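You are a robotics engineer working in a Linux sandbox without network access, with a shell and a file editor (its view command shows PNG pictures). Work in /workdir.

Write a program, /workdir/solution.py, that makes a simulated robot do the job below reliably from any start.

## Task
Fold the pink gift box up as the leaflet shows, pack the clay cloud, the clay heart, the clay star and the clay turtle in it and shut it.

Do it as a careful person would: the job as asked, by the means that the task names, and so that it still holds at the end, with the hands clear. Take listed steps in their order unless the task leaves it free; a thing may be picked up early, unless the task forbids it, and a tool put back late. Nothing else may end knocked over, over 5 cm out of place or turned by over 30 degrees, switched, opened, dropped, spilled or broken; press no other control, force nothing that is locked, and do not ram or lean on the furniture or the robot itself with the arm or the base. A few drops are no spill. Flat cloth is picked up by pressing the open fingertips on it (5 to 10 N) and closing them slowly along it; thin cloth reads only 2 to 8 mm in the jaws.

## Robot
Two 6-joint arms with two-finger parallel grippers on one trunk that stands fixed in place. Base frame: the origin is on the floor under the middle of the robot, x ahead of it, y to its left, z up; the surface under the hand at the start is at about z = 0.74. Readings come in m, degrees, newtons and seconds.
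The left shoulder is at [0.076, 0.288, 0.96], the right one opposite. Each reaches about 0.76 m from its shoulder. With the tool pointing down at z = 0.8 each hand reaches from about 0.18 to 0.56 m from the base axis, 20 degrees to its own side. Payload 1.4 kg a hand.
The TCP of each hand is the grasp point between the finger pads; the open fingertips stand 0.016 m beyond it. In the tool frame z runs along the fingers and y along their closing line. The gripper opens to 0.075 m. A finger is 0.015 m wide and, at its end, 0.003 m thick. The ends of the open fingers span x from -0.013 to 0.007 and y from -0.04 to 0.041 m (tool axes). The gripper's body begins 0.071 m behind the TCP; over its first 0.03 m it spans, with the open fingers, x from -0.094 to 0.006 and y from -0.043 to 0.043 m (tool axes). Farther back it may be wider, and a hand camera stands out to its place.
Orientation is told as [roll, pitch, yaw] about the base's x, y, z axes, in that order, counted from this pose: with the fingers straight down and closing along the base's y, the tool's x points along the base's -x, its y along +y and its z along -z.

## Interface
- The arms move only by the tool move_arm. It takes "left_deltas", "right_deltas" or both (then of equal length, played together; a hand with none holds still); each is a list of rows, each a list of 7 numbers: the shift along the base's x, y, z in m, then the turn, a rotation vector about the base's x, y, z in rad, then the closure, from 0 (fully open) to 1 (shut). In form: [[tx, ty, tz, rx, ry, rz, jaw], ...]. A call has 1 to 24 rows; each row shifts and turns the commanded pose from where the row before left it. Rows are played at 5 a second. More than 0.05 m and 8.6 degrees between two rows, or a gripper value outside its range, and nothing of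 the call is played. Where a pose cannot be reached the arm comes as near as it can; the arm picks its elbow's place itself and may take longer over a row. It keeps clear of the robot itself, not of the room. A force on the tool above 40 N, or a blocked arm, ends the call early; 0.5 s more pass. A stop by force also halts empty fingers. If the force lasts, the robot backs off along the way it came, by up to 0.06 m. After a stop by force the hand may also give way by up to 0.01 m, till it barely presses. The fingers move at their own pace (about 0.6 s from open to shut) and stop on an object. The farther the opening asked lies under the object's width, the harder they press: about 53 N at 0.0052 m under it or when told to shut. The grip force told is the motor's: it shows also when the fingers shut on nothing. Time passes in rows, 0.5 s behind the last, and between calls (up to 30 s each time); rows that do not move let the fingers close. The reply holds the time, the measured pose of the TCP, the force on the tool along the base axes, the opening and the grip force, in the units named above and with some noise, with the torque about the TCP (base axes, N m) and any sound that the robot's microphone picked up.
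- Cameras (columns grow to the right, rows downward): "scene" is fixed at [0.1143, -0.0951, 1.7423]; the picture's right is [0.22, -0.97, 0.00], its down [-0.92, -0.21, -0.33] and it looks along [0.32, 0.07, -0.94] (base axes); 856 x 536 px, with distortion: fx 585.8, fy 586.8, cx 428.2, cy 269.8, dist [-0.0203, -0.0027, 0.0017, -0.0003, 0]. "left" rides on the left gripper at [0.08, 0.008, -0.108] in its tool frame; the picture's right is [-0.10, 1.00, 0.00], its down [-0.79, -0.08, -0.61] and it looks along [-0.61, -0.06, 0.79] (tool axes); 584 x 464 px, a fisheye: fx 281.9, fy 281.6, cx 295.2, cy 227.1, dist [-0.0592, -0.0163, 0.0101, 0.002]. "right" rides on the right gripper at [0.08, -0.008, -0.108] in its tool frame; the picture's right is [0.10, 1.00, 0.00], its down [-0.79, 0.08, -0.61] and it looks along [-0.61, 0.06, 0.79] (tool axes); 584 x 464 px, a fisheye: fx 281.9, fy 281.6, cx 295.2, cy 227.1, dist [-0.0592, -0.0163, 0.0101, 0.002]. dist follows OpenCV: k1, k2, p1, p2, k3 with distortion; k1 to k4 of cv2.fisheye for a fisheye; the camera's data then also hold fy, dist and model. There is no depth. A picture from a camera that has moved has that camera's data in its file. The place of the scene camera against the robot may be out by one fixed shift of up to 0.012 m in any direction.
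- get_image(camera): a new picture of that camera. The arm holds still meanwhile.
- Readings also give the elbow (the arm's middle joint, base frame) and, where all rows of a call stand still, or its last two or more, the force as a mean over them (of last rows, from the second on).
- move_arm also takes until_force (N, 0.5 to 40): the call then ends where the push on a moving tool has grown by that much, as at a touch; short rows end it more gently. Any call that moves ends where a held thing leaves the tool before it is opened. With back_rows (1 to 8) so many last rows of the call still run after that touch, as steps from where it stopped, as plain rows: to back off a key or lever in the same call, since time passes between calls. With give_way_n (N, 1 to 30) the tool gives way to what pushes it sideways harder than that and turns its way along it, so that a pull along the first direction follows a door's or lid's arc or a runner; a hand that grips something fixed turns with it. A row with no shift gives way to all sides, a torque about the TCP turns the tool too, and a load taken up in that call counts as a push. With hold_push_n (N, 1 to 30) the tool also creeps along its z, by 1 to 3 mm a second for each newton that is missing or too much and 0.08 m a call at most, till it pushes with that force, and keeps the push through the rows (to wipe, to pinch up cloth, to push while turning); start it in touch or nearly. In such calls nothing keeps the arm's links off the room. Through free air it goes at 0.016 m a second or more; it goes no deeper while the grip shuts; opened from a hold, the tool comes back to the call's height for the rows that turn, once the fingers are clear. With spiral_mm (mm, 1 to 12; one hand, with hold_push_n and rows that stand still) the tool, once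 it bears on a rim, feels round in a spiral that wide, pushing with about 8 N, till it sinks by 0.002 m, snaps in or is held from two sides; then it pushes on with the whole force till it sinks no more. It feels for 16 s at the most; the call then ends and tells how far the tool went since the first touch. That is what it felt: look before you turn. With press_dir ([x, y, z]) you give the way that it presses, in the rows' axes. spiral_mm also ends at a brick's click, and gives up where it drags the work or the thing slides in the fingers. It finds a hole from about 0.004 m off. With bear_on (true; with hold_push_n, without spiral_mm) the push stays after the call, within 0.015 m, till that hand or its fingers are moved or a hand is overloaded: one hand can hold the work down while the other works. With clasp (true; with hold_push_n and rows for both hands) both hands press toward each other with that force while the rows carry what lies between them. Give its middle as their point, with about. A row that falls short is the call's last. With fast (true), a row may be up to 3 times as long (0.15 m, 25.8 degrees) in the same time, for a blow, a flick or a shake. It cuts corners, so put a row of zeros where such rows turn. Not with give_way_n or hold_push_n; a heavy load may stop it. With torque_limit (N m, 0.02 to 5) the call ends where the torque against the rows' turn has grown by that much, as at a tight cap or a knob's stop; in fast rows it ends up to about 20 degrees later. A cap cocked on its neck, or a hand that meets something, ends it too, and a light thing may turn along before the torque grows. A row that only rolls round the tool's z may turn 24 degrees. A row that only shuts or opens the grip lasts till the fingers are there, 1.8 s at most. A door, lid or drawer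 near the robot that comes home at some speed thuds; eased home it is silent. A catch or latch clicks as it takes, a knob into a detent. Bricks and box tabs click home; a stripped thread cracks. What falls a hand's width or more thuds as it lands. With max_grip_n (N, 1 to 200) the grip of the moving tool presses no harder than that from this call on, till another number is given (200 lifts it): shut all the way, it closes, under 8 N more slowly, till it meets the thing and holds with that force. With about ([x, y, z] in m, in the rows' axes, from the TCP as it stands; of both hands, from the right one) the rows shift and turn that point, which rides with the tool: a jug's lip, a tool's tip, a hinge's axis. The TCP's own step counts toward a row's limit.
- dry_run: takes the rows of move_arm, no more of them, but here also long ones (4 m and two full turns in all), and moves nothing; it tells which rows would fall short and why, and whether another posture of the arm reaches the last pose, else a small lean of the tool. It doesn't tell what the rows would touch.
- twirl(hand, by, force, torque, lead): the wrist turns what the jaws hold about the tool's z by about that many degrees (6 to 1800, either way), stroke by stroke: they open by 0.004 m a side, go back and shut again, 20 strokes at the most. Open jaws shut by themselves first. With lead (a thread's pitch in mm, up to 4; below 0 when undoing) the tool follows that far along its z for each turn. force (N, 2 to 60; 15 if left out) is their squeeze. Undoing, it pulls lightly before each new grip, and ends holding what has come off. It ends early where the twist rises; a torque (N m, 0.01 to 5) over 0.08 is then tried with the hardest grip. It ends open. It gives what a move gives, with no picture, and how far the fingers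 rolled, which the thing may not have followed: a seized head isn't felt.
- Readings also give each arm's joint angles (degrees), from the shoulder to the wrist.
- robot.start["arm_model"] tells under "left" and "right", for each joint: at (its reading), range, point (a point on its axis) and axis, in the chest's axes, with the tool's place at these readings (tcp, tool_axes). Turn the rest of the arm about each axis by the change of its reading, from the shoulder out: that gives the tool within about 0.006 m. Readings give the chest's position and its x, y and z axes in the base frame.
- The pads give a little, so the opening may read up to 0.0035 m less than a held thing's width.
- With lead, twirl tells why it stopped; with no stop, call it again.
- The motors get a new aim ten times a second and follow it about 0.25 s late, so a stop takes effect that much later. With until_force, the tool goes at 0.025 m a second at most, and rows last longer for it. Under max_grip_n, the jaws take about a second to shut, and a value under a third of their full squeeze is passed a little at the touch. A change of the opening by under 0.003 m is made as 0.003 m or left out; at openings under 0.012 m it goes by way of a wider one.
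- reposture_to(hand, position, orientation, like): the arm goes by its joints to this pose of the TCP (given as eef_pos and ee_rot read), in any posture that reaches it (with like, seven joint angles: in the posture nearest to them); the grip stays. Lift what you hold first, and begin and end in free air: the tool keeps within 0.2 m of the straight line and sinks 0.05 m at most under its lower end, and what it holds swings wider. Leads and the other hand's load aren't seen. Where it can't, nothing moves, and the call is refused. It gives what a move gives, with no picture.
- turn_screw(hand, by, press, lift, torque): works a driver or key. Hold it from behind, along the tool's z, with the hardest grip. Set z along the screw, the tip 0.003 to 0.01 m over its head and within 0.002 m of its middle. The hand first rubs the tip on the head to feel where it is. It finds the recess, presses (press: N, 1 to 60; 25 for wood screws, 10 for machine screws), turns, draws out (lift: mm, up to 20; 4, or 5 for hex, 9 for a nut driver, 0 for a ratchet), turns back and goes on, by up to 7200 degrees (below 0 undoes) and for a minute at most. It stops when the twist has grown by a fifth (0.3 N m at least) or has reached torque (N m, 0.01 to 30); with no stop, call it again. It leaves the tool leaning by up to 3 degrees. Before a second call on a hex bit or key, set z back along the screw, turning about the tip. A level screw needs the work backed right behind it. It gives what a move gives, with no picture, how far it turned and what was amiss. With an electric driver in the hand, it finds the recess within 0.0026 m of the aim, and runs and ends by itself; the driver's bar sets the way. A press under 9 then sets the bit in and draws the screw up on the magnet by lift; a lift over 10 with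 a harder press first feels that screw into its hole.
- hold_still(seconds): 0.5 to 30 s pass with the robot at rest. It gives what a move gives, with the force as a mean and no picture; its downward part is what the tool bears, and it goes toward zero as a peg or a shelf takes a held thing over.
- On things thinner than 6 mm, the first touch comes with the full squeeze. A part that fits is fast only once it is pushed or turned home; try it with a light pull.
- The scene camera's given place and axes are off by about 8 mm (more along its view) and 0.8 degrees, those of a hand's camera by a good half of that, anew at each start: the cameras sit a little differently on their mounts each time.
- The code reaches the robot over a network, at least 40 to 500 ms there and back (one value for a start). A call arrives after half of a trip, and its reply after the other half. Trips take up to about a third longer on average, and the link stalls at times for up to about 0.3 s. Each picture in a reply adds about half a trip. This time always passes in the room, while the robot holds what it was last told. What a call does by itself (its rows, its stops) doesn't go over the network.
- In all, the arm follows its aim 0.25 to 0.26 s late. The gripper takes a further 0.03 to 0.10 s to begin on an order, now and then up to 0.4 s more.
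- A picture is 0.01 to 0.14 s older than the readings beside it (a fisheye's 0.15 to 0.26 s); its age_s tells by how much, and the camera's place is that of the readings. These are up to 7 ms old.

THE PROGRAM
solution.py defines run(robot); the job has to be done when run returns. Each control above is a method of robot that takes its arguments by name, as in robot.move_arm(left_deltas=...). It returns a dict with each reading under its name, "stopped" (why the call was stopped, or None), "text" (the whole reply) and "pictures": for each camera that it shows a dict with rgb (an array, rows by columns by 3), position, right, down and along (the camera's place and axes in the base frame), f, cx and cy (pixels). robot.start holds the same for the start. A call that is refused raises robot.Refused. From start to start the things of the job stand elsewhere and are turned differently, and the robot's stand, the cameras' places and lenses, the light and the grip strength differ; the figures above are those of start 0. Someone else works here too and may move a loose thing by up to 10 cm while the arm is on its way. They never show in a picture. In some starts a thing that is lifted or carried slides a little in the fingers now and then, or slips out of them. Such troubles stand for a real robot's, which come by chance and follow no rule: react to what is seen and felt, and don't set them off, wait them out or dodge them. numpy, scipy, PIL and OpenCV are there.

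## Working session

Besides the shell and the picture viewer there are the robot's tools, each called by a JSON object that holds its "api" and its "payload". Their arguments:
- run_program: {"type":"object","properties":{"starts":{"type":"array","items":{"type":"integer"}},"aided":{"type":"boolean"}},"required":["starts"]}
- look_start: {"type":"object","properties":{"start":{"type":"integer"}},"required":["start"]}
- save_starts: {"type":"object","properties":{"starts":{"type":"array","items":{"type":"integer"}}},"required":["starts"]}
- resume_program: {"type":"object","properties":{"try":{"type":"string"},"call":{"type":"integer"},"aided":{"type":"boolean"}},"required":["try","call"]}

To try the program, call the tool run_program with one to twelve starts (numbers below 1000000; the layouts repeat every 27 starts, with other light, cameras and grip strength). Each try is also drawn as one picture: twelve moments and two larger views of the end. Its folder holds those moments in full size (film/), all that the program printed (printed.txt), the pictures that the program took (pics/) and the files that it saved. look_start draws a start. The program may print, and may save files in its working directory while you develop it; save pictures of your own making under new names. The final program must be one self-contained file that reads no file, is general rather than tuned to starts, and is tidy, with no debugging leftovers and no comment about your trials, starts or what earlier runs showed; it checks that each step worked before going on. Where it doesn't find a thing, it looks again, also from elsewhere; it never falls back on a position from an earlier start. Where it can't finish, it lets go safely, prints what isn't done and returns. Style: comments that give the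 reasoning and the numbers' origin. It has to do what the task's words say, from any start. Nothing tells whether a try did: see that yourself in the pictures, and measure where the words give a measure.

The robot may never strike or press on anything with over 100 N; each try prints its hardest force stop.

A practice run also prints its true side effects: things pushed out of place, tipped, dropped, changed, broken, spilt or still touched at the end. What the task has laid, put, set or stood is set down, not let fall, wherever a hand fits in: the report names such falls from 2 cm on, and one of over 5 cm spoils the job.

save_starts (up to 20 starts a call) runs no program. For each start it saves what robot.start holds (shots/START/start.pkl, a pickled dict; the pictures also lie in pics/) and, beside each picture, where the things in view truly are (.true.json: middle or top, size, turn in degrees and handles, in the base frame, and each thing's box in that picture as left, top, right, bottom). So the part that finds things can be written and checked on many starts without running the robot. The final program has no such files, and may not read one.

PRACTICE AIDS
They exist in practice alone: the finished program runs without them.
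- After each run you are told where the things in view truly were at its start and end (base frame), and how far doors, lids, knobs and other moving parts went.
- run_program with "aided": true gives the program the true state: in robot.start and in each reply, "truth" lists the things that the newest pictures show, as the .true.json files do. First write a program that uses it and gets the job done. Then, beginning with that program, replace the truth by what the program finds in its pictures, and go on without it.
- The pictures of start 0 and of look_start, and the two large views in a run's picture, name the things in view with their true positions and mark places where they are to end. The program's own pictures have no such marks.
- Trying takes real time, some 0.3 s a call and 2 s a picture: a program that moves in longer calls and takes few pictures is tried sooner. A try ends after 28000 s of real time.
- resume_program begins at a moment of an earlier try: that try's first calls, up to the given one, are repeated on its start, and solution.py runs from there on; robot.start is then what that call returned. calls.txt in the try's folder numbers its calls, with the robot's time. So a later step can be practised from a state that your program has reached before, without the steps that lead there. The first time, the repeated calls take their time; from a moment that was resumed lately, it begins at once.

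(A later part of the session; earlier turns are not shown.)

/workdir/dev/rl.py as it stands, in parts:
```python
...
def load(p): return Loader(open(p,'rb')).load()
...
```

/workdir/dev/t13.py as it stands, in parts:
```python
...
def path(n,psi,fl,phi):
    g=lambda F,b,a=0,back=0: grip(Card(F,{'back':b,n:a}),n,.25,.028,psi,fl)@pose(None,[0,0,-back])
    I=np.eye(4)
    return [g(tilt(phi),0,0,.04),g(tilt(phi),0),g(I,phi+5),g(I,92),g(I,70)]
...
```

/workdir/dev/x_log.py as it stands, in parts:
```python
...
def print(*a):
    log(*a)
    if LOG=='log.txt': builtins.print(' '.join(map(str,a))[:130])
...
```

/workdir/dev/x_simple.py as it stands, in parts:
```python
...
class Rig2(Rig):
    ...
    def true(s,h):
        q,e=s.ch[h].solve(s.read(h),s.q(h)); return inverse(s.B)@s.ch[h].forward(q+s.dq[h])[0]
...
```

```bash
cd /workdir; sed -n '/    def withdraw/,$p' src/g_job.py; for s in 20 13 0; do echo == $s; sed -n '/STEP.*shut/,$p' runs/063_start$s/log.txt | cut -c1-200 | head -50; done; grep -v '^$' runs/063_start20/printed.txt | tail -30
```

```text
    def withdraw(self):
        """Takes the load off both hands, lowers the card or a figure to what is under it, and lets everything go."""
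        holder, self.holder = self.holder, None
        for arm in sorted(self.arms, key=lambda arm: bool(holder) and arm is holder.arm):
            with contextlib.suppress(Trouble):
                self.move({arm: Aim(arm.tool, opening=arm.wanted_opening)})
                if holder and arm is holder.arm:
                    self.move({arm: Aim(self.card.frames[holder.wall] @ holder.grip)})
                elif arm.wanted_opening == 0 and arm.opening > 0.016:
                    self.move({arm: Aim(shift((TABLE - apply(arm.tool, TIP)[2]) * UP) @ arm.tool)}, until_force=8)
            with contextlib.suppress(Trouble):
                if apply(arm.tool, TIP)[2] < TABLE + 0.07 or self.card and self.card.clearance(arm.balls()) < 0.012:
                    self.open_and_leave(arm)
                arm.rebase()

    def next_step(self):
        """What the card and the figures call for next, in the leaflet's order: its name, the deed, and its creases."""
        if self.card is None:
            return "finding the things", self.survey, []
        angles = self.card.angles
        if not self.taken and len(self.figures) < len(FIGURES):
            return "finding the figures", self.look_round, []
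        if max(angles.values()) < 10:
            for name in sorted(self.figures, key=lambda name: -self.figures[name].place[1]):
                if self.figures[name].place[1] < self.aside:
                    return f"putting the {name} aside", lambda: self.put_aside(name), []
        if not self.locked:
            low, high = sorted(SIDES, key=angles.get)
            if angles[high] < 45:
                return "raising the first side", self.first_side, SIDES
            if angles[low] < 68:
                name = low if angles[high] >= 68 else high
                return f"raising the {name}", lambda: self.side(name), SIDES
            ears = [name for name in FOLDS if name.endswith("ear") and angles[name] < (77 if "back" in name else 66)]
            if ears:
                return f"folding {len(ears)} ears", lambda: self.ears(ears), ears
            if angles["front"] < 20:
                return "raising the front", self.raise_front, ["front"]
            return "rolling the front over", self.front, ["front", "rim", "inner"]
        if not self.taken:
            if angles["back"] < 20:
                return "raising the back", self.back, ["back"]
            for name in WINGS:
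                if angles[name] < 88:
                    return f"bending the {name}", lambda: self.wing(name), [name, "back", "lid"]
            if angles["flap"] < 76:
                return "bending the flap", self.flap, ["flap", "back", "lid"]
            for name in sorted(self.figures, key=lambda name: self.figures[name].place[1]):
                if not self.in_box(self.figures[name].place):
                    return f"packing the {name}", lambda: self.pack(name), []
            self.taken = set(FIGURES)
        if angles["back"] + angles["lid"] < 172:
            return "shutting the lid", self.shut, ["back", "lid"]
        return None

    def work(self):
        """Does the job; gives the step that could not be done, if any."""
        tries, failures = collections.Counter(), collections.Counter()
        while step := self.next_step():
            name, deed, creases = step
            if tries[name] >= 7:
                return name
            self.fickle = 0.12 * min(failures[name], 4)
            tries[name] += 1
            try:
                deed()
            except Trouble as trouble:
                failures[name] += 1
                print(f"Trouble in {name}: {trouble}")
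                self.withdraw()
                if self.card:
                    self.believe(self.card, 0.02, creases, 30)
                    with contextlib.suppress(Trouble):
                        self.look_round()
        return None


def run(robot):
    job = Job(robot)
    undone = job.work()
    job.withdraw()
    with contextlib.suppress(Trouble):
        job.park(*job.arms)
    print(f"Not done: {undone}, and what follows it." if undone else "The box is folded, packed and shut.")
== 20
STEP 631 t=1344 shutting the lid
   plan  left [ 0.44  0.06 75.87] score 0.09 ('front', 0.15) 4.8s
   look 636 r ok 179/1 [-4 -2  0] 
   peek 638 clamp [-4 -2  0] tilt 0 back=27 front=90 inner=88 lbe=89 lfe=90 ls=90 rbe=90 rfe=90 rs=91 rim=92
   peek 642 move [-4  6  0] tilt 0 back=26 front=90 inner=87 lbe=89 lfe=90 ls=90 rbe=90 rfe=90 rs=91 rim=94
   look 645 l ok 160/11 [-5 -2  0] 
   peek 648 move [-5 -2  0] tilt 1 flap=90 front=90 inner=87 lbe=90 lfe=90 ls=90 lw=93 lid=9 rs=91 rw=93 rim=94
   peek 650 move [-5 -2  0] tilt 1 flap=109 front=90 inner=87 lbe=90 lfe=90 ls=90 lw=93 lid=12 rs=91 rw=93 rim=94
   peek 652 move [-5 -2  0] tilt 0 back=90 flap=141 front=90 inner=87 lfe=90 ls=90 lw=93 lid=19 rs=91 rw=93 rim=94
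   peek 658 move [-5 -2  0] tilt 0 back=90 flap=142 inner=87 lbe=90 ls=90 lw=93 lid=25 rbe=90 rs=91 rw=93 rim=92
   peek 660 move [-5 -1  0] tilt 0 back=90 flap=141 front=90 inner=87 lbe=90 lfe=90 ls=90 lw=93 lid=32 rbe=90 rw=93 rim=92
   peek 662 move [-5 -1  0] tilt 0 back=90 flap=141 front=90 inner=87 lbe=90 lfe=90 ls=90 lw=93 lid=39 rbe=90 rs=91 rw=93 rim=92
   peek 664 move [-5 -1  0] tilt 0 back=90 flap=141 front=90 inner=87 lbe=90 lfe=90 ls=90 lw=93 lid=46 rbe=90 rs=91 rw=93 rim=92
   peek 666 move [-4  0  0] tilt 0 back=90 flap=140 front=90 inner=87 lbe=90 lfe=90 ls=90 lw=93 lid=53 rbe=90 rs=91 rw=93 rim=92
   peek 668 move [-4  0  0] tilt 0 back=90 flap=135 front=90 inner=87 lbe=90 lfe=90 ls=90 lw=93 lid=60 rbe=90 rs=91 rw=93 rim=92
   peek 670 move [-4  0  0] tilt 0 back=90 flap=134 front=90 inner=87 lbe=90 lfe=90 ls=90 lw=93 lid=67 rbe=90 rs=91 rw=93 rim=92
   peek 672 move [-4  0  0] tilt 0 back=90 flap=134 front=90 inner=87 lbe=90 lfe=90 ls=90 lw=93 lid=70 rbe=90 rs=91 rw=93 rim=92
   peek 674 move [-4  1  0] tilt 0 back=90 flap=134 front=90 inner=87 lbe=90 lfe=90 ls=90 lw=93 lid=74 rbe=90 rs=91 rw=93 rim=92
   peek 676 move [-4  2  0] tilt 0 back=90 flap=133 front=90 inner=87 lbe=90 lfe=90 ls=90 lw=93 lid=71 rbe=90 rs=91 rw=93 rim=92
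   peek 678 move [-2  9 -2] tilt 0 back=90 flap=93 front=90 inner=87 lbe=90 lfe=90 ls=90 lw=93 lid=86 rbe=90 rs=91 rw=93 rim=92
   peek 680 move [-2  9 -2] tilt 0 back=90 flap=90 front=90 inner=87 lbe=90 lfe=90 ls=90 lw=93 lid=91 rbe=90 rs=91 rw=93 rim=92
   peek 682 move [-2  8 -2] tilt 0 back=90 flap=90 front=90 inner=87 lbe=90 lfe=90 ls=90 lw=93 lid=92 rbe=90 rs=91 rw=93 rim=92
   peek 684 move [-2  8 -2] tilt 0 back=90 flap=89 front=90 inner=87 lbe=90 lfe=90 ls=90 lw=93 lid=92 rbe=90 rs=91 rw=93 rim=92
   peek 686 dwell [-2  8 -2] tilt 0 back=90 flap=89 front=90 inner=87 lbe=90 lfe=90 ls=90 lw=93 lid=92 rbe=90 rs=91 rw=93 rim=92
   look 689 l ok 144/7 [-4  0  0] flap=92-4 rw=93-4
  state [ 0.432  0.043 77.929] front=88 rim=92 inner=88 back=88 lid=80 flap=88 ls=89 lfe=90 lbe=89 lw=94 rs=90 rfe=89 rbe=90 rw=89
STEP 689 t=1432 shutting the lid
Trouble in shutting the lid: no way to reach it
   at 689 [('shut', 1884), ('choose', 2316), ('choose', 1293)]
   look 696 s ok 149/1 x13 [-4 -6  0] back=87-5 lid=83+4 flap=92-4
   look 699 l ok 134/4 x13 [-3 -3  0] flap=92-4 rw=92-4
   look 703 r ok 146/0 [-4  0  0] 
  state [ 0.432  0.043 77.639] front=88 rim=92 inner=88 back=87 lid=83 flap=89 ls=90 lfe=90 lbe=89 lw=92 rs=91 rfe=89 rbe=90 rw=89
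STEP 704 t=1461 shutting the lid
Trouble in shutting the lid: no way to reach it
   at 704 [('shut', 1884), ('choose', 2316), ('choose', 1293)]
   look 707 s ok 149/2 x13 [-4 -7  0] back=87-6 lid=83+5
   look 710 l ok 134/4 x13 [-3 -3  0] 
   look 714 r ok 141/0 [-4 -1  0] 
  state [ 0.432  0.042 77.772] front=88 rim=92 inner=88 back=88 lid=82 flap=89 ls=89 lfe=90 lbe=89 lw=92 rs=91 rfe=89 rbe=90 rw=88
STEP 715 t=1482 shutting the lid
Trouble in shutting the lid: no way to reach it
   at 715 [('shut', 1884), ('choose', 2316), ('choose', 1293)]
   look 718 s ok 145/0 x13 [-3 -1  0] 
   look 721 l ok 135/5 x13 [-3 -3  0] 
   look 725 r ok 129/0 [-4  0  0] 
  state [ 0.432  0.043 77.597] front=89 rim=92 inner=88 back=87 lid=82 flap=90 ls=90 lfe=90 lbe=89 lw=91 rs=91 rfe=89 rbe=90 rw=87
STEP 726 t=1503 shutting the lid
DEV STOP before shutting the lid
== 13
STEP 718 t=1426 shutting the lid
   plan  right [  0.44  -0.06 -69.22] score 0.36 ('front', 0.15) 4.0s
   look 723 l ok 157/5 [-6  6  2] lbe=85+4
   peek 725 clamp [-6  6  2] tilt 0 back=31 front=90 inner=96 lbe=85 lfe=90 ls=90 rbe=89 rfe=90 rs=90 rim=83
   look 733 l ok 196/1 [-6  6  1] lbe=85+4
   peek 735 clamp [-6  6  1] tilt 0 back=30 front=90 inner=96 lbe=85 lfe=90 ls=90 rbe=89 rfe=90 rs=90 rim=83
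   peek 738 move [-5  3  1] tilt 1 back=30 front=90 inner=96 lbe=85 ls=90 rbe=88 rfe=90 rs=90 rw=92 rim=84
   look 741 r ok 184/3 [-5  6  2] 
   peek 744 move [-5  6  2] tilt 1 back=90 flap=88 front=90 inner=96 ls=90 lw=93 lid=9 rbe=90 rfe=90 rs=90 rw=92 rim=84
   peek 746 move [-5  6  2] tilt 1 back=90 flap=106 front=90 inner=96 ls=90 lw=93 lid=15 rbe=90 rfe=90 rs=90 rw=92 rim=84
   peek 748 move [-5  5  2] tilt 0 back=90 flap=135 front=90 inner=97 ls=90 lw=93 lid=20 rbe=90 rfe=90 rs=90 rw=92 rim=84
   peek 754 move [-5  5  2] tilt 0 back=90 flap=135 inner=96 lbe=90 ls=90 lw=93 lid=27 rbe=90 rs=90 rw=92 rim=83
   peek 756 move [-5  5  2] tilt 0 back=90 flap=135 front=90 inner=96 ls=90 lw=93 lid=34 rbe=90 rfe=90 rs=90 rw=92 rim=83
   peek 758 move [-4  4  2] tilt 0 back=90 flap=138 front=90 inner=96 ls=90 lw=93 lid=40 rbe=90 rfe=90 rs=90 rw=92 rim=83
   peek 760 move [-4  4  2] tilt 0 back=90 flap=140 front=90 inner=96 lbe=90 ls=90 lw=93 lid=47 rbe=90 rfe=90 rs=90 rw=92 rim=83
   peek 762 move [-4  4  2] tilt 0 back=90 flap=137 front=90 inner=96 lbe=90 ls=90 lw=93 lid=53 rbe=90 rfe=90 rs=90 rw=92 rim=83
   peek 764 move [-4  3  2] tilt 0 back=90 flap=138 front=90 inner=96 lbe=90 ls=90 lw=93 lid=60 rbe=90 rfe=90 rs=90 rw=92 rim=83
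   peek 766 move [-4  3  2] tilt 0 back=86 flap=132 front=90 inner=96 lbe=90 ls=90 lw=93 lid=71 rbe=89 rfe=90 rs=90 rw=92 rim=83
   peek 768 move [-4  3  2] tilt 0 back=90 flap=133 front=90 inner=96 lbe=90 ls=90 lw=93 lid=72 rbe=90 rfe=90 rs=90 rw=92 rim=83
   peek 770 move [-4  3  2] tilt 0 back=90 flap=134 front=90 inner=96 lbe=90 ls=90 lw=93 lid=75 rbe=90 rfe=90 rs=90 rw=92 rim=83
   peek 772 move [-4  3  2] tilt 0 back=86 flap=133 front=90 inner=96 lbe=89 ls=90 lw=93 lid=76 rbe=89 rfe=90 rs=90 rw=92 rim=83
   peek 774 move [-4  3  2] tilt 0 back=85 flap=123 front=90 inner=96 lbe=89 ls=90 lw=93 lid=71 rbe=89 rfe=90 rs=90 rw=92 rim=83
   peek 776 move [-4  3  2] tilt 0 back=85 flap=119 front=90 inner=96 lbe=89 ls=90 lw=92 lid=74 rbe=89 rfe=90 rs=90 rw=92 rim=83
   peek 778 move [-4  3  2] tilt 2 back=86 flap=118 front=90 inner=96 lbe=89 ls=90 lw=92 lid=77 rbe=89 rfe=90 rs=90 rw=91 rim=83
   peek 780 move [-5  5  2] tilt 13 back=87 flap=117 front=90 inner=96 ls=90 lw=91 lid=91 rbe=89 rfe=90 rs=90 rw=91 rim=83
   peek 782 dwell [-5  6  2] tilt 12 back=87 flap=117 front=90 inner=96 ls=90 lw=91 lid=91 rbe=89 rfe=90 rs=90 rw=91 rim=83
   look 785 r BAD 75/37 x4 [-3 -5  4] tilt 18 flap=117-29
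Trouble in shutting the lid: the card does not look as it should
   at 785 [('shut', 1906), ('look', 939)]
   look 789 s ok 159/0 x13 [-3  8  1] 
   look 792 l ok 169/1 x13 [-3  8  1] 
   look 796 r ok 199/2 [-4  9  1] rim=83-5
  state [  0.421  -0.111 -59.548] front=88 rim=78 inner=98 back=49 lid=59 flap=88 ls=92 lfe=87 lbe=90 lw=91 rs=88 rfe=84 rbe=89 rw=89
STEP 797 t=1554 shutting the lid
   plan  right [  0.36  -0.13 -49.55] score 0.56 ('front', 0.15) 4.6s
   look 801 l ok 163/7 [-4  9  2] rim=83-5
   peek 803 clamp [-4  9  2] tilt 0 back=52 front=90 inner=96 lbe=89 ls=90 lw=91 lid=56 rbe=88 rs=90 rim=83
   look 812 l ok 146/4 [-3  5  2] rim=84-6
   peek 816 clamp [-3  5  2] tilt 0 front=90 inner=95 lbe=88 lfe=90 ls=90 lw=91 rbe=88 rs=90 rw=91 rim=84
   peek 819 move [0 2 1] tilt 1 front=90 inner=95 lbe=88 lfe=90 ls=90 lw=91 rbe=87 rs=90 rw=91 rim=85
   look 822 r ok 82/5 [-2  4  1] rim=85-8
   peek 824 move [-2  4  1] tilt 1 flap=88 front=90 inner=95 lfe=90 ls=90 lw=91 lid=58 rs=90 rw=91 rim=85
   peek 826 move [-2  4  1] tilt 1 flap=88 front=90 inner=95 lfe=90 ls=90 lw=91 lid=62 rs=90 rw=91 rim=85
   peek 828 move [-2  3  1] tilt 1 flap=96 front=90 inner=96 lbe=88 lfe=90 ls=90 lw=91 lid=62 rs=90 rw=91 rim=85
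   peek 835 move [ 7 -9  1] tilt 0 back=60 flap=117 lbe=89 ls=90 lw=91 lid=62 rbe=91 rs=90 rw=90 rim=84
   peek 837 move [ 7 -9  1] tilt 0 back=60 flap=120 lbe=91 ls=90 lw=91 lid=62 rbe=92 rs=90 rw=90 rim=84
   peek 839 move [ 10 -17   0] tilt 0 back=61 flap=127 lbe=93 ls=90 lw=90 lid=61 rbe=94 rs=90 rw=90 rim=84
   peek 841 move [ 12 -24   0] tilt 0 back=62 flap=134 lbe=94 ls=90 lw=90 lid=61 rbe=94 rs=90 rw=89 rim=84
   peek 843 move [ 13 -27   1] tilt 0 back=62 flap=135 inner=95 lbe=96 ls=90 lw=90 lid=61 rbe=96 rs=90 rw=89 rim=84
   peek 845 move [ 14 -29   1] tilt 0 back=63 flap=131 inner=95 lbe=97 ls=90 lw=89 lid=60 rbe=96 rs=90 rw=88 rim=84
== 0
STEP 679 t=1408 shutting the lid
   plan  right [  0.42  -0.07 -68.65] score 0.31 ('front', 0.15) 4.3s
   look 684 l ok 150/5 [-7 -7 -1] rim=89-4 rfe=90-4
   peek 686 clamp [-7 -7 -1] tilt 0 back=30 front=89 inner=91 lbe=90 lfe=90 ls=91 rbe=90 rfe=90 rs=91 rim=89
   look 694 l ok 196/4 [-7 -8 -2] rfe=90-4 rim=90-6
   peek 696 clamp [-7 -8 -2] tilt 0 back=29 flap=89 front=90 inner=89 lbe=90 lfe=90 ls=91 rbe=90 rfe=90 rs=91 rw=93 rim=90
   peek 699 move [ -6 -10  -1] tilt 3 back=29 front=90 inner=87 lbe=90 ls=91 rbe=89 rfe=90 rs=91 rw=93 rim=94
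   look 702 r ok 142/8 [-6 -9 -1] tilt 3 rfe=90-4 rim=94-10
   peek 705 move [-6 -9 -1] tilt 3 flap=89 front=90 inner=87 ls=91 lw=88 lid=7 rfe=90 rs=91 rw=93 rim=94
   peek 707 move [ -5 -10  -1] tilt 3 flap=119 front=90 inner=87 ls=91 lw=88 lid=12 rfe=90 rs=91 rw=93 rim=94
   !! 708 {'stopped': 'stopped in row 2 (right hand): the held thing left the tool; the commanded pose is now the measured one'}
   peek 710 move [ -4 -12   0] tilt 1 back=90 flap=143 front=90 inner=88 ls=91 lw=88 lid=15 rfe=90 rs=91 rw=93 rim=93
   peek 716 move [ -1 -17  -1] tilt 0 back=90 flap=144 lbe=91 ls=91 lw=88 lid=22 rbe=91 rs=91 rw=93 rim=92
   peek 718 move [ -1 -19  -1] tilt 0 back=90 flap=144 inner=88 lbe=91 ls=91 lw=88 lid=28 rbe=91 rs=91 rw=93 rim=92
   peek 720 move [ -1 -19  -1] tilt 0 back=90 flap=146 front=90 inner=88 lbe=91 ls=91 lw=88 lid=35 rbe=91 rs=91 rw=93 rim=92
   peek 722 move [  0 -20  -1] tilt 0 back=90 flap=146 front=90 inner=88 lbe=91 ls=91 lw=88 lid=42 rfe=90 rs=91 rw=93 rim=92
   peek 724 move [  0 -21  -1] tilt 0 back=90 flap=141 front=90 inner=88 lbe=90 ls=91 lw=88 lid=49 rfe=90 rs=91 rw=93 rim=92
   peek 726 move [  0 -21   0] tilt 0 back=90 flap=145 front=90 inner=88 lbe=90 ls=91 lw=89 lid=55 rfe=90 rs=91 rw=93 rim=92
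   peek 728 move [  0 -21   0] tilt 0 back=90 flap=141 front=90 inner=88 lbe=90 ls=91 lw=89 lid=63 rfe=90 rs=91 rw=93 rim=92
   peek 730 move [  0 -21   0] tilt 0 back=90 flap=142 front=90 inner=88 lbe=90 ls=91 lw=89 lid=66 rfe=90 rs=91 rw=93 rim=92
   peek 732 move [  0 -21   0] tilt 0 back=86 flap=139 front=90 inner=88 lbe=90 ls=91 lw=89 lid=74 rfe=90 rs=91 rw=93 rim=92
   peek 734 move [  0 -21   0] tilt 0 back=85 flap=138 front=90 inner=88 lbe=89 ls=91 lw=89 lid=71 rfe=90 rs=91 rw=93 rim=92
   peek 736 move [  0 -22   0] tilt 0 back=84 flap=129 front=90 inner=88 lbe=89 ls=91 lw=89 lid=66 rfe=90 rs=91 rw=93 rim=92
   peek 738 move [  0 -22   0] tilt 0 back=84 flap=129 front=90 inner=88 lbe=89 ls=91 lw=89 lid=66 rfe=90 rs=91 rw=92 rim=92
   peek 740 move [ -1 -22   0] tilt 1 back=84 flap=128 front=90 inner=88 lbe=89 ls=91 lw=89 lid=68 rfe=90 rs=91 rw=92 rim=92
   peek 742 move [ -3 -15   0] tilt 22 flap=129 front=89 inner=87 lbe=90 ls=91 lw=89 lid=90 rfe=90 rs=91 rw=91 rim=92
   peek 744 dwell [ -3 -15   0] tilt 22 flap=129 front=89 inner=87 lbe=90 ls=91 lw=89 lid=90 rfe=90 rs=91 rw=91 rim=92
   look 747 r BAD 84/25 x4 [ -2 -23   1] flap=128-39 lid=64+26 rim=92-7 rfe=90-4 back=84+4
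   GUARD
   refit 55/30
  state [  0.413  -0.038 -70.   ] front=90 rim=92 inner=87 back=84 lid=64 flap=128 ls=91 lfe=91 lbe=89 lw=89 rs=91 rfe=90 rbe=89 rw=91
STEP 747 t=1516 shutting the lid
Trouble in shutting the lid: no way to reach it
   at 747 [('shut', 1884), ('choose', 2316), ('choose', 1293)]
   look 754 s ok 185/14 x13 [-8  1 -1] flap=89+39 lid=50+14 back=44-15
   GUARD
   refit 191/14
   look 757 l ok 109/2 x13 [-6 -8 -2] flap=89+39
   GUARD
   refit 84/41
   look 761 r ok 169/4 x7 [-4 -2 -1] 
  state [  0.407  -0.039 -70.107] front=89 rim=92 inner=87 back=44 lid=50 flap=89 ls=91 lfe=91 lbe=89 lw=89 rs=90 rfe=90 rbe=89 rw=91
STEP 762 t=1547 shutting the lid
   plan  right [  0.43  -0.12 -80.11] score 0.57 ('front', 0.15) 3.7s
   look 766 l ok 117/14 [-6 -4 -1] 
   peek 771 clamp [-6 -4 -1] tilt 0 back=44 front=90 inner=87 lbe=89 ls=91 lw=89 rbe=89 rfe=90 rs=91 rim=92
   look 779 l ok 169/1 [-9 -6 -2] 
   peek 782 clamp [-9 -6 -2] tilt 0 back=44 front=89 inner=88 lbe=89 ls=91 rbe=88 rfe=90 rs=91 rw=91 rim=91
   peek 785 move [-8 -9 -1] tilt 1 back=45 front=90 inner=88 lbe=88 ls=91 lid=49 rbe=88 rfe=90 rs=91 rw=91 rim=92
   look 788 r ok 90/0 [-7 -7 -1] 
Trouble in shutting the lid: no way to reach it
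Trouble in shutting the lid: no way to reach it
Trouble in shutting the lid: no way to reach it
DEV STOP before shutting the lid
```

```bash
cd /workdir; ls runs/063_start20 | head -40; ls runs/063_start20/film; ls runs/063_start20/pics | tail -20; ls start0/pics; python - <<'E'
import json
d=json.load(open('/workdir/shots/0/pics/000_scene.true.json')) if __import__('os').path.exists('/workdir/shots/0/pics/000_scene.true.json') else None
print(json.dumps(d)[:3500])
E
```

```text
calls.txt
film
film.png
job0.pkl
job118.pkl
job135.pkl
job155.pkl
job173.pkl
job213.pkl
job235.pkl
job268.pkl
job300.pkl
job331.pkl
job369.pkl
job398.pkl
job41.pkl
job437.pkl
job450.pkl
job477.pkl
job498.pkl
job537.pkl
job557.pkl
job58.pkl
job580.pkl
job597.pkl
job613.pkl
job631.pkl
job689.pkl
job704.pkl
job715.pkl
job726.pkl
job74.pkl
log.pkl
log.txt
pics
printed.txt
solution.py
00_0s.png
01_85s.png
02_230s.png
03_437s.png
04_748s.png
05_1027s.png
06_1381s.png
07_1402s.png
08_1410s.png
09_1417s.png
10_1443s.png
11_1503s.png
748_left.json
748_left.png
755_scene.json
755_scene.png
758_left.json
758_left.png
762_right.json
762_right.png
766_scene.json
766_scene.png
769_left.json
769_left.png
773_right.json
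773_right.png
777_scene.json
777_scene.png
780_left.json
780_left.png
784_right.json
784_right.png
000_left.json
000_left.png
000_right.json
000_right.png
000_scene.json
000_scene.png
{"time_s": 0.0, "things": [{"name": "pink gift box", "centre": [0.353, -0.079, 0.741], "size": [0.153, 0.163, 0.003], "yaw": -87.0, "tilt": 0, "foot_top_z": [0.74, 0.743], "box": [404, 275, 508, 380]}, {"name": "clay cloud", "centre": [0.467, 0.232, 0.749], "size": [0.053, 0.031, 0.018], "yaw": -117.0, "tilt": 0, "foot_top_z": [0.74, 0.758]}, {"name": "pink gift box inside", "top": [0.354, -0.079, 0.743], "size": [0.126, 0.126], "yaw": -87.0}, {"name": "clay heart", "centre": [0.505, 0.09, 0.749], "size": [0.038, 0.038, 0.018], "yaw": -57.0, "tilt": 0, "foot_top_z": [0.74, 0.758]}, {"name": "clay star", "centre": [0.49, -0.348, 0.749], "size": [0.039, 0.038, 0.018], "yaw": -131.0, "tilt": 0, "foot_top_z": [0.74, 0.757]}, {"name": "clay turtle", "centre": [0.666, -0.236, 0.749], "size": [0.032, 0.038, 0.018], "yaw": 84.0, "tilt": 0, "foot_top_z": [0.74, 0.758], "box": [562, 173, 581, 193]}, {"name": "pink gift box left side", "centre": [0.348, 0.023, 0.741], "moves": "turns", "axis": [1.0, 0.04, 0.0], "pivot": [0.349, -0.003, 0.741], "now": -0.0, "shut_open": [90.0, 0.0], "box": [375, 271, 421, 364]}, {"name": "pink gift box right side", "centre": [0.357, -0.181, 0.741], "moves": "turns", "axis": [-1.0, -0.04, 0.0], "pivot": [0.356, -0.156, 0.741], "now": -0.0, "shut_open": [90.0, 0.0], "box": [495, 290, 536, 385]}, {"name": "pink gift box right front ear", "centre": [0.25, -0.186, 0.741], "handles": [[0.227, -0.183, 0.741]], "moves": "turns", "axis": [-0.04, 1.0, 0.0], "pivot": [0.279, -0.185, 0.741], "now": -0.0, "shut_open": [90.0, 0.0], "box": [492, 379, 525, 419]}, {"name": "pink gift box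 left front ear", "centre": [0.241, 0.018, 0.741], "handles": [[0.218, 0.007, 0.741]], "moves": "turns", "axis": [-0.04, 1.0, 0.0], "pivot": [0.27, 0.02, 0.741], "now": -0.0, "shut_open": [90.0, 0.0], "box": [372, 358, 403, 399]}, {"name": "pink gift box left back ear", "centre": [0.455, 0.028, 0.741], "handles": [[0.477, 0.018, 0.741]], "moves": "turns", "axis": [0.04, -1.0, 0.0], "pivot": [0.426, 0.027, 0.741], "now": 0.0, "shut_open": [90.0, 0.0], "box": [394, 243, 425, 276]}, {"name": "pink gift box right back ear", "centre": [0.464, -0.176, 0.741], "handles": [[0.486, -0.171, 0.741]], "moves": "turns", "axis": [0.04, -1.0, 0.0], "pivot": [0.435, -0.178, 0.741], "now": 0.0, "shut_open": [90.0, 0.0], "box": [509, 259, 537, 294]}, {"name": "pink gift box front wall", "centre": [0.245, -0.084, 0.741], "moves": "turns", "axis": [-0.04, 1.0, 0.0], "pivot": [0.271, -0.083, 0.741], "now": -0.0, "shut_open": [90.0, 0.0], "box": [399, 365, 496, 412]}, {"name": "pink gift box wall top", "centre": [0.217, -0.085, 0.741], "moves": "turns", "axis": [-0.04, 1.0, 0.0], "pivot": [0.22, -0.085, 0.741], "now": -0.0, "shut_open": [90.0, 0.0], "box": [400, 396, 489, 415]}, {"name": "pink gift box inner wall", "centre": [0.188, -0.087, 0.741], "handles": [[0.171, -0.087, 0.741]], "moves": "turns", "axis": [-0.04, 1.0, 0.0], "pivot": [0.213, -0.085, 0.741], "now": 0.0, "shut_open": [90.0, 0.0], "box": [397, 399, 488, 444]}, {"name": "pink gift box back wall", "centre": [0.46, -0.074, 0.741], "moves": "turns", "axis": [0.04, -1.0, 0.0], "pivot": [0.434, -0.076, 0.741], "now": -0.0, "shut_open": [90.0, 0.0], "box": [422, 248, 511, 288]}]}
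```

```bash
cd /workdir; ls runs/063_start20/pics/*.png | head -16; python - <<'E'
import cv2,numpy as np,glob
F=sorted(glob.glob('/workdir/runs/063_start20/pics/*.png'),key=lambda p:int(p.split('/')[-1].split('_')[0]))
ims=[cv2.resize(cv2.imread(f),(584,464)) for f in F[-3:]]+[cv2.resize(cv2.imread(f),(584,464)) for f in F[-11:-8]]
cv2.imwrite('pics/a.jpg',np.vstack([np.hstack(ims[:3]),np.hstack(ims[3:])]))
E
ls pics | head -30
```

```text
runs/063_start20/pics/000_left.png
runs/063_start20/pics/000_right.png
runs/063_start20/pics/000_scene.png
runs/063_start20/pics/003_scene.png
runs/063_start20/pics/006_left.png
runs/063_start20/pics/010_left.png
runs/063_start20/pics/014_left.png
runs/063_start20/pics/018_left.png
runs/063_start20/pics/021_left.png
runs/063_start20/pics/025_left.png
runs/063_start20/pics/030_right.png
runs/063_start20/pics/034_right.png
runs/063_start20/pics/038_right.png
runs/063_start20/pics/041_right.png
runs/063_start20/pics/045_right.png
runs/063_start20/pics/049_right.png
a.jpg
b.jpg
g.png
g2.png
leaf.png
rect15.png
rect16.png
rect9.png
s.jpg
sheet.png
w.jpg
```

View /workdir/pics/a.jpg

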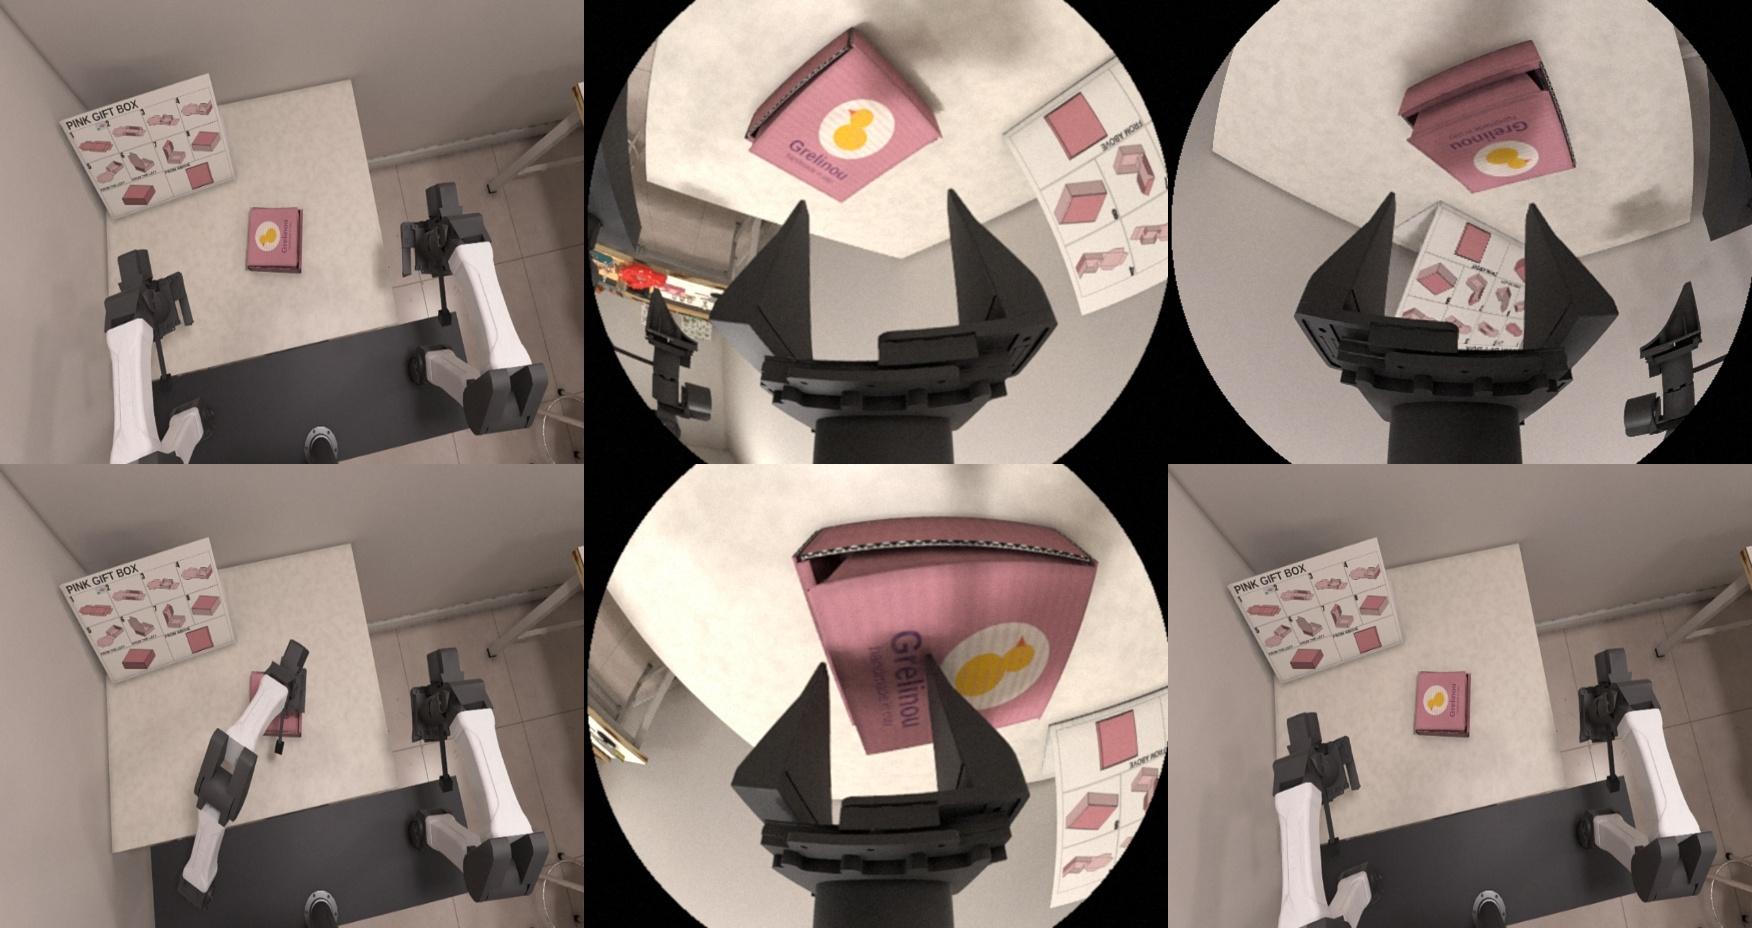

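```bash
cd /workdir; wc -l dev/twin.py dev/tw.py dev/u4.py; cat dev/twin.py | cut -c1-260; cat dev/u4.py | cut -c1-260
```

```text
  157 dev/twin.py
   43 dev/tw.py
   15 dev/u4.py
  215 total
"""My own rough physics model of the cell, for planning and logic tests only."""
import os; os.environ.setdefault('OMP_NUM_THREADS','1')
import pickle, json, mujoco
for _f in ('src/a_base.py','src/b_card.py'): exec(open('/workdir/'+_f).read())
GAINS=np.array([80,80,80,10,10,10.]); LAG=np.radians([0.3,0.55,0.55,0.4,0.42,0.38])
TRUE={'front':'front wall','rim':'wall top','inner':'inner wall','back':'back wall','flap':'lid flap','left wing':'left lid wing','right wing':'right lid wing'}
FIG={'cloud':((.053,.031),(150,185,225)),'heart':((.038,.038),(200,35,45)),'star':((.039,.038),(225,175,30)),'turtle':((.032,.038),(40,120,50))}
LEN={'front':155,'rim':float(os.environ.get('RIM',147)),'inner':float(os.environ.get('RIM',147)),'back':155,'lid':146,'flap':134}
def fm(a): return ' '.join('%.6g'%x for x in np.ravel(a))
def quat(R): q=Rotation.from_matrix(R).as_quat(); return fm([q[3],*q[:3]])
def layout(n):
    T={}
    for c in ('scene','left','right'):
        for t in json.load(open(f'/workdir/shots/{n%27}/pics/000_{c}.true.json'))['things']: T[t['name']]=t
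    return T
class Refused(Exception): pass
class Twin:
    Refused=Refused
    def __init__(s,n,box=None,angles=None,err=1.0,mu=.4,fmu=.62,cmu=.65,seed=None,figs=None,stiff=1.0,keep=.6):
        s.layout=n%27; s.rng=rng=np.random.default_rng(n if seed is None else seed); s.keep=keep
        st=pickle.load(open(f'/workdir/shots/{n%27}/start.pkl','rb')); T=layout(n); s.st=st
        b=T['pink gift box']; box=pose(about(UP,b['yaw']+90),[*b['centre'][:2],.74]) if box is None else box
        s.H=('left','right'); s.ch={h:Chain(st['arm_model'][h],np.array(st['chest position'])) for h in s.H}
        s.off={h:rng.normal(size=6)*np.radians([.12,.12,.12,.35,.35,.35])*err for h in s.H}
        s.cmd={h:pose(Rotation.from_euler('xyz',st[h+'_ee_rot'],degrees=True).as_matrix()@TOOL_DOWN,st[h+'_eef_pos']) for h in s.H}
        s.mount={h:inverse(s.cmd[h])@View(st['pictures'][h]).frame for h in s.H}
        s.mount_true={h:s.mount[h]@pose(turn(rng.normal(size=3)*.004*min(err,1.5)),rng.normal(size=3)*.0015*min(err,1.5)) for h in s.H}
        A='';W='';X='';act=''
        for sg in (1,-1):
            A+=f'<mesh name="f{sg}" vertex="{fm([(x,sg*y,z) for z,x0,y1 in ((.016,-.009,.003),(-.06,-.085,.025)) for x in (x0,.006) for y in (0,y1)])}"/>'
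        for i,h in enumerate(s.H):
            q=s.ch[h].solve(s.cmd[h])[0]+s.off[h]; tool,pts,axes=s.ch[h].forward(q); piv=[s.ch[h].foot+[0,0,.92],*pts,pts[3]]
            ct=f'contype="{2<<i}" conaffinity="{1|(4>>i)|8}"'
            for j in range(6):
                g=f'<geom name="{h} link{j}" type="capsule" fromto="{fm(piv[j])} {fm(piv[j+1])}" size=".03" mass="0" {ct} rgba=".9 .9 .9 1"/>' if j in(1,2,3) else ''
                W+=f'<body name="{h}{j}" gravcomp="1"><inertial pos="{fm(piv[j])}" mass="{[.5,1,.8,.4,.3,.2][j]}" diaginertia=".001 .001 .001"/><joint name="{h}{j}" pos="{fm(piv[j])}" axis="{fm(axes[j])}" ref="{q[j]}" damping="{[6,6,6,1,1,.8][j]}" armature="{[
                act+=f'<position joint="{h}{j}" kp="{GAINS[j]}"/>'
            W+=f'<body name="{h}" pos="{fm(tool[:3,3])}" quat="{quat(tool[:3,:3])}" gravcomp="1"><geom name="{h} body" type="box" pos="-.044 0 -.086" size=".05 .043 .015" mass=".3" {ct}/><geom name="{h} motor" type="cylinder" pos="-.044 0 -.14" size=".03 .04" 
            for sg in (1,-1): W+=f'<body name="{h}f{sg}" gravcomp="1"><joint name="{h}f{sg}" type="slide" axis="0 {sg} 0" range="0 .0378" damping="60" armature=".5"/><geom name="{h} finger{sg}" type="mesh" mesh="f{sg}" mass=".05" priority="2" solimp=".998 .999
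            W+='</body>'*7; act+=f'<motor joint="{h}f1"/>'; X+=f'<joint joint1="{h}f1" joint2="{h}f-1" solref=".004 1" solimp=".999 .9999 .001"/>'
        def panel(name):
            nonlocal A
            p=PANELS[name]; o=p.outline[[0,1,-2,-1]] if name=='inner' else p.outline
            A+=f'<mesh name="{name}" vertex="{fm([(*v,z) for v in o for z in (0,CARD)])}"/>'; area=cv2.contourArea(o.astype('float32'))
            ct='contype="1" conaffinity="15" rgba=".8 .45 .5 1"'; lo,hi=o.min(0),o.max(0)
            g=f'<geom name="{name}" type="box" pos="{fm([*(lo+hi)/2,CARD/2])}" size="{fm([*(hi-lo)/2,CARD/2])}"' if abs(area-np.prod(hi-lo))<1e-6 else f'<geom name="{name}" type="mesh" mesh="{name}"'
            g+=f' mass="{area*.33}" friction="{cmu}" {ct}/>'
            if name=='inner': g+=''.join(f'<geom name="tab{k}" type="box" pos="-.1893 {k*.0415} .0014" size=".0016 .016 .0014" mass="0" friction="{cmu}" {ct}/>' for k in (1,-1))
            j=f'<joint name="{name}" pos="{fm(p.crease)}" axis="{fm(p.axis)}" damping="{.004 if "ear" not in name else .0015}" armature="1e-4" range="-1.6 3.08" frictionloss=".002"/>' if p.parent else '<joint name="box" type="free" armature="2e-5"/>'
            at='' if p.parent else f'pos="{fm(box[:3,3])}" quat="{quat(box[:3,:3])}"'
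            return f'<body name="{name}" {at}>{j}{g}'+''.join(panel(k) for k in NAMES if PANELS[k].parent==name)+'</body>'
        W+=panel('floor')
        for k,((a,b_),c) in FIG.items():
            t=T['clay '+k]; at=figs[k] if figs else (*t['centre'][:2],t['yaw'])
            A+=f'<mesh name="{k}" vertex="{fm([(a/2*np.cos(u)*f,b_/2*np.sin(u)*f,z) for u in np.arange(10)*np.pi/5 for z,f in ((-.009,.92),(0,1),(.009,.75))])}"/>'
            W+=f'<body name="{k}" pos="{at[0]} {at[1]} .7492" quat="{quat(about(UP,at[2]))}"><joint type="free" armature="1e-4" damping="2e-3"/><geom name="{k}" type="mesh" mesh="{k}" mass=".02" friction=".6" contype="8" conaffinity="15" rgba="{fm(np.array(c)/
        ex=''.join(f'<exclude body1="{a}" body2="{b}"/>' for a,b in [('front','inner')]+[('floor',f'{k} {e} ear') for k in ('left','right') for e in ('front','back')])
        s.m=m=mujoco.MjModel.from_xml_string(f'<mujoco><compiler angle="radian" boundmass="1e-5" boundinertia="1e-9"/><option timestep=".002" integrator="implicitfast" cone="elliptic" impratio="20" noslip_iterations="2" iterations="30" tolerance="1e-7"><flag m
        s.d=d=mujoco.MjData(m)
        s.qa={h:np.array([m.joint(f'{h}{j}').qposadr[0] for j in range(6)]) for h in s.H}; s.va={h:np.array([m.joint(f'{h}{j}').dofadr[0] for j in range(6)]) for h in s.H}; s.fa={h:m.joint(h+'f1').qposadr[0] for h in s.H}
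        for h in s.H: d.qpos[s.fa[h]]=d.qpos[m.joint(h+'f-1').qposadr[0]]=.0375
        s.jid=np.array([m.joint(k).id for k in FOLDS]); s.ja=m.jnt_qposadr[s.jid]
        s.M=np.array([.24*stiff*LEN.get(k,158 if 'side' in k else 140 if 'wing' in k else 52)/158 for k in FOLDS])
        s.p=np.zeros(len(FOLDS)); s.deep=s.p.copy(); s.latched=False; s.heard=[]
        for k,a in (angles or {}).items():
            i=FOLDS.index(k); a,rest=a if isinstance(a,tuple) else (a,a); d.qpos[s.ja[i]]=np.radians(a); s.p[i]=rest; s.deep[i]=rest
        s.target={h:d.qpos[s.qa[h]].copy() for h in s.H}; s.filt={h:s.target[h].copy() for h in s.H}
        s.jaw={h:.075 for h in s.H}; s.jf=dict(s.jaw); s.grip={h:53. for h in s.H}; s.hits={}; s.last={}; s.film=[]; s.calls=0; s.peak=0
        s.run(.3); s.start=s.reply()|{'arm_model':st['arm_model'],'chest position':st['chest position'],'pictures':st['pictures'],'truth':s.truth()}; s.render=False
    def angles(s): return dict(zip(FOLDS,np.degrees(s.d.qpos[s.ja]).round(1).tolist()))
    def frame(s,name='floor'): b=s.d.body(name); return pose(b.xmat.reshape(3,3),b.xpos)
    def run(s,t):
        m,d=s.m,s.d
        for _ in range(int(round(t/.01))):
            for i,h in enumerate(s.H):
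                s.filt[h]+=(s.target[h]-s.filt[h])*.1; d.ctrl[7*i:7*i+6]=s.filt[h]
                s.jf[h]+=np.clip(s.jaw[h]-(.005 if s.jaw[h]<1e-4 else 0)-s.jf[h],-.0012,.0012)
                d.ctrl[7*i+6]=2*np.clip((s.jf[h]-2*d.qpos[s.fa[h]])*6000,-s.grip[h],53)
            q=np.degrees(d.qpos[s.ja]); s.deep=np.maximum(s.deep,abs(s.p)); w=13+.52*s.deep; s.p+=(np.clip(s.p,q-w,q+w)-s.p)*.005/1.52; s.p=np.clip(s.p,q-w*1.3,q+w*1.3); k=s.M/np.radians(w); p=s.p.copy()
            if not s.latched and q[0]>84 and abs(q[1]+q[2]-180)<7 and q[1]>80:
                s.latched=True; s.heard.append('click, click'); 
                for g in ('tab1','tab-1'): m.geom(g).contype=m.geom(g).conaffinity=0
            if s.latched: p[:3]=90.5,89,91; k[:3]=8,2,2
            m.qpos_spring[s.ja]=np.radians(p); m.jnt_stiffness[s.jid]=k; mujoco.mj_step(m,d,5)
    def contacts(s,least=.3,table=False):
        out={}; f=np.zeros(6)
        for i in range(s.d.ncon):
            mujoco.mj_contactForce(s.m,s.d,i,f); k=tuple(s.m.geom(g).name for g in s.d.contact[i].geom)
            out[k]=out.get(k,0)+f[0]
        return {'|'.join(k):round(float(v),1) for k,v in out.items() if v>least and (table or 'table' not in k or 'finger' in k[1])}
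    def joints(s,h): return s.d.qpos[s.qa[h]]-s.off[h]
    def reading(s,h): return s.ch[h].forward(s.joints(h))[0]
    def force(s,h):
        q=s.d.qpos[s.qa[h]]; tcp=s.ch[h].forward(q)[0][:3,3]; J=s.ch[h].jacobian(q,tcp).T; ax=s.ch[h].forward(q)[2]
        return -np.linalg.lstsq(np.vstack([J,ax.T]).T,-s.d.qfrc_constraint[s.va[h]],rcond=1e-3)[0][:3]
    def opening(s,h):
        o=2*s.d.qpos[s.fa[h]]; held=sum(v for c,v in s.contacts(1).items() if h+' finger' in c and c.count('finger')==1 and 'table' not in c)>2
        return round(max(o,.0023 if held else 0),4)
    def reply(s,stopped=None):
        r={'stopped':stopped,'clock':s.d.time,'text':'','pictures':{}}
        if s.heard: r['heard']=', '.join(s.heard); s.heard=[]
        for h in s.H:
            T=s.reading(h); r.update({h+'_eef_pos':T[:3,3].round(4),h+'_ee_rot':Rotation.from_matrix(T[:3,:3]@TOOL_DOWN).as_euler('xyz',degrees=True).round(1),h+'_opening':s.opening(h),h+'_contact_force':s.force(h).round(1).tolist(),h+'_gripper_force':abs(s.d.
        return r
    def move_arm(s,max_grip_n=None,**k):
        rows={h:np.array(k.pop(h+'_deltas')) for h in s.H if h+'_deltas' in k}; assert not k,k; s.calls+=1; why=None
        for h,r in rows.items():
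            assert 1<=len(r)<=24 and np.linalg.norm(r[:,:3],axis=1).max()<=.05 and np.linalg.norm(r[:,3:6],axis=1).max()<=.1501 and 0<=r[:,6].min() and r[:,6].max()<=1
            if max_grip_n: s.grip[h]=min(53,max_grip_n)
        s.run(.2)
        for i in range(len(next(iter(rows.values())))):
            for half in (0,1):
                for h,r in rows.items():
                    T=s.cmd[h]; s.cmd[h]=pose(turn(r[i,3:6]/2)@T[:3,:3],T[:3,3]+r[i,:3]/2); q,sp=s.ch[h].solve(s.cmd[h]); s.jaw[h]=.075*(1-r[i,6])
                    if sp<-3.5 or (np.minimum(q-s.ch[h].low,s.ch[h].high-q).min()<-.02): why=f'row {i}: {h} out of reach'
                    s.target[h]=np.clip(q,s.ch[h].low,s.ch[h].high)+s.off[h]
                s.run(.1)
            for c,v in s.contacts(.5).items():
                if any(w in c for w in ('link','body','motor','cam','stalk','stand')) or c.count('finger')==2 and 'left f' in c and 'right f' in c or 'finger' not in c and any(f in c for f in FIG) and 'floor' not in c: s.hits.setdefault(c,(s.calls,v))
            for h in rows:
                F0=s.last.get(h,0); s.last[h]=np.linalg.norm(s.force(h)); F=min(F0,s.last[h]); s.peak=max(s.peak,F)
                if F>42: why=f'stopped in row {i} ({h} hand): force {s.force(h).round()} q={np.degrees(s.joints(h)).round()}'
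            if why:
                for h in rows: s.cmd[h]=s.reading(h); s.target[h]=s.d.qpos[s.qa[h]].copy()
                break
        s.run(.5); s.film.append((s.calls,s.d.qpos.copy())); return s.reply(why)
    def hold_still(s,seconds): s.calls+=1; s.run(min(seconds,7)); s.d.time+=max(0,seconds-7); s.film.append((s.calls,s.d.qpos.copy())); return s.reply()
    def dry_run(s,**k): s.calls+=1; return {'text':'every row'}
    def truth(s):
        F=s.frame(); out=[{'name':'pink gift box','centre':apply(F,[0,0,.0014]).round(3).tolist(),'yaw':round(np.degrees(np.arctan2(F[1,0],F[0,0]))-90),'tilt':round(np.degrees(np.arccos(min(1,F[2,2]))))}]
        out+=[{'name':'pink gift box '+TRUE.get(k,k),'now':a} for k,a in s.angles().items()]
        for k in FIG: F=s.frame(k); out.append({'name':'clay '+k,'centre':F[:3,3].round(3).tolist(),'yaw':round(np.degrees(np.arctan2(F[1,0],F[0,0])))})
        return out
    def get_image(s,camera):
        s.calls+=1; s.d.time+=.6; p=dict(s.st['pictures'][camera])
        if camera!='scene':
            F=s.reading(camera)@s.mount[camera]; p.update(position=F[:3,3],right=F[:3,0],down=F[:3,1],along=F[:3,2])
        if s.render: p['rgb']=s.render(s,camera,p)
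        return {'pictures':{camera:p},'truth':s.truth()}
    def shot(s,az,el,at=None,size=.5,px=300,qpos=None):
        """orthographic sketch; az = direction looked along, in degrees from +x"""
        m=s.m; d=mujoco.MjData(m); d.qpos[:]=s.d.qpos if qpos is None else qpos; mujoco.mj_kinematics(m,d); mujoco.mj_comPos(m,d)
        at=d.body('floor').xpos+[0,0,.07]+d.body('floor').xmat.reshape(3,3)[:,0]*.04 if at is None else np.array(at)
        R=about(UP,az)@about(LEFT,el); eye=at-R[:,0]*1.5; g=(np.arange(px)/px-.5)*size/1.5
        v=unit(R[:,0]-g[None,:,None]*R[:,1]-g[:,None,None]*R[:,2]).reshape(-1,3); ids=np.zeros(len(v),'int32'); dist=np.zeros(len(v)); nr=np.zeros(3*len(v))
        m.geom('stand').group=5; mujoco.mj_multiRay(m,d,eye,v.ravel(),np.array([1,1,1,1,1,0],'uint8'),True,-1,ids,dist,nr,len(v),5); m.geom('stand').group=0
        nr=nr.reshape(-1,3); c=m.geom_rgba[ids,:3]*(.6+.4*np.abs(nr@unit([.3,.5,.8])))[:,None]; c[m.geom_rgba[ids,0]==np.float32(.2)]+=.2; c[ids<0]=1
        im=(c.reshape(px,px,3)[...,::-1]*255).clip(0,255).astype('uint8'); I=ids.reshape(px,px); im[:-1][I[1:]!=I[:-1]]=0; im[:,:-1][I[:,1:]!=I[:,:-1]]=0
        return im
    def sheet(s,path,calls=None,views=((60,30),),cols=5,**k):
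        fr=[f for f in s.film if calls is None or f[0] in calls] or [(0,None)]
        if len(fr)*len(views)>20: fr=[fr[i] for i in np.linspace(0,len(fr)-1,20//len(views)).round().astype(int)]
        ims=[]
        for c,q in fr:
            for az,el in views:
                im=s.shot(az,el,qpos=q,**k); cv2.putText(im,str(c),(3,14),0,.5,(255,0,0),1); ims.append(im)
        ims+=[0*ims[0]]*(-len(ims)%cols); cv2.imwrite(path,np.vstack([np.hstack(ims[i:i+cols]) for i in range(0,len(ims),cols)]))
exec(open('/workdir/dev/tw.py').read())
# u4.py layout first last x y dir [key=value...]
n,first,last=map(int,sys.argv[1:4]); x,y,a=map(float,sys.argv[4:7]); kw=dict(err=.5)|{k:float(v) for k,v in (t.split('=') for t in sys.argv[7:])}
if 'seed' in kw: kw['seed']=int(kw['seed'])
TIPIN=os.environ.get('TIPIN'); verbose=kw.pop('v',0); az=kw.pop('az',90); el=kw.pop('el',10); back=int(kw.pop('n',40)); size=kw.pop('size',.45)
done=[{'left side':89,'right side':19},{'right side':89},{'left back ear':88},{'left front ear':84},{'right front ear':84},{'right back ear':88},{'front':40},{'front':90,'rim':89,'inner':91,'left side':(90,89),'right side':(90,89),'left front ear':(90,84),'rig
ang={}
for d in done[:first]: ang|=d
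W=Twin(n,box=place_at(x,y,a),angles=ang,figs=FAR,**kw); W.run(.5); W.start['truth']=W.truth(); J=Folder(W); t0=time.time()
if verbose:
    _m=W.move_arm
    def mv(**k):
        r=_m(**k); W.calls>=verbose and print('      ',W.calls,state(W),flat_place(W.frame()),'tilt %.0f z %.0f'%(np.degrees(np.arccos(min(1,W.frame()[2,2]))),W.frame()[2,3]*1e3-740),W.contacts(.8),*([(apply(inverse(W.frame(TIPIN)@PANELS[TIPIN].axes)@W.ch[h].f
    W.move_arm=mv
play(W,J,first,last); print('wall',time.time()-t0); W.sheet('pics/w.jpg',calls=range(W.calls-back,W.calls+1),views=((flat_place(W.frame())[2]+az,el),),size=size)
```

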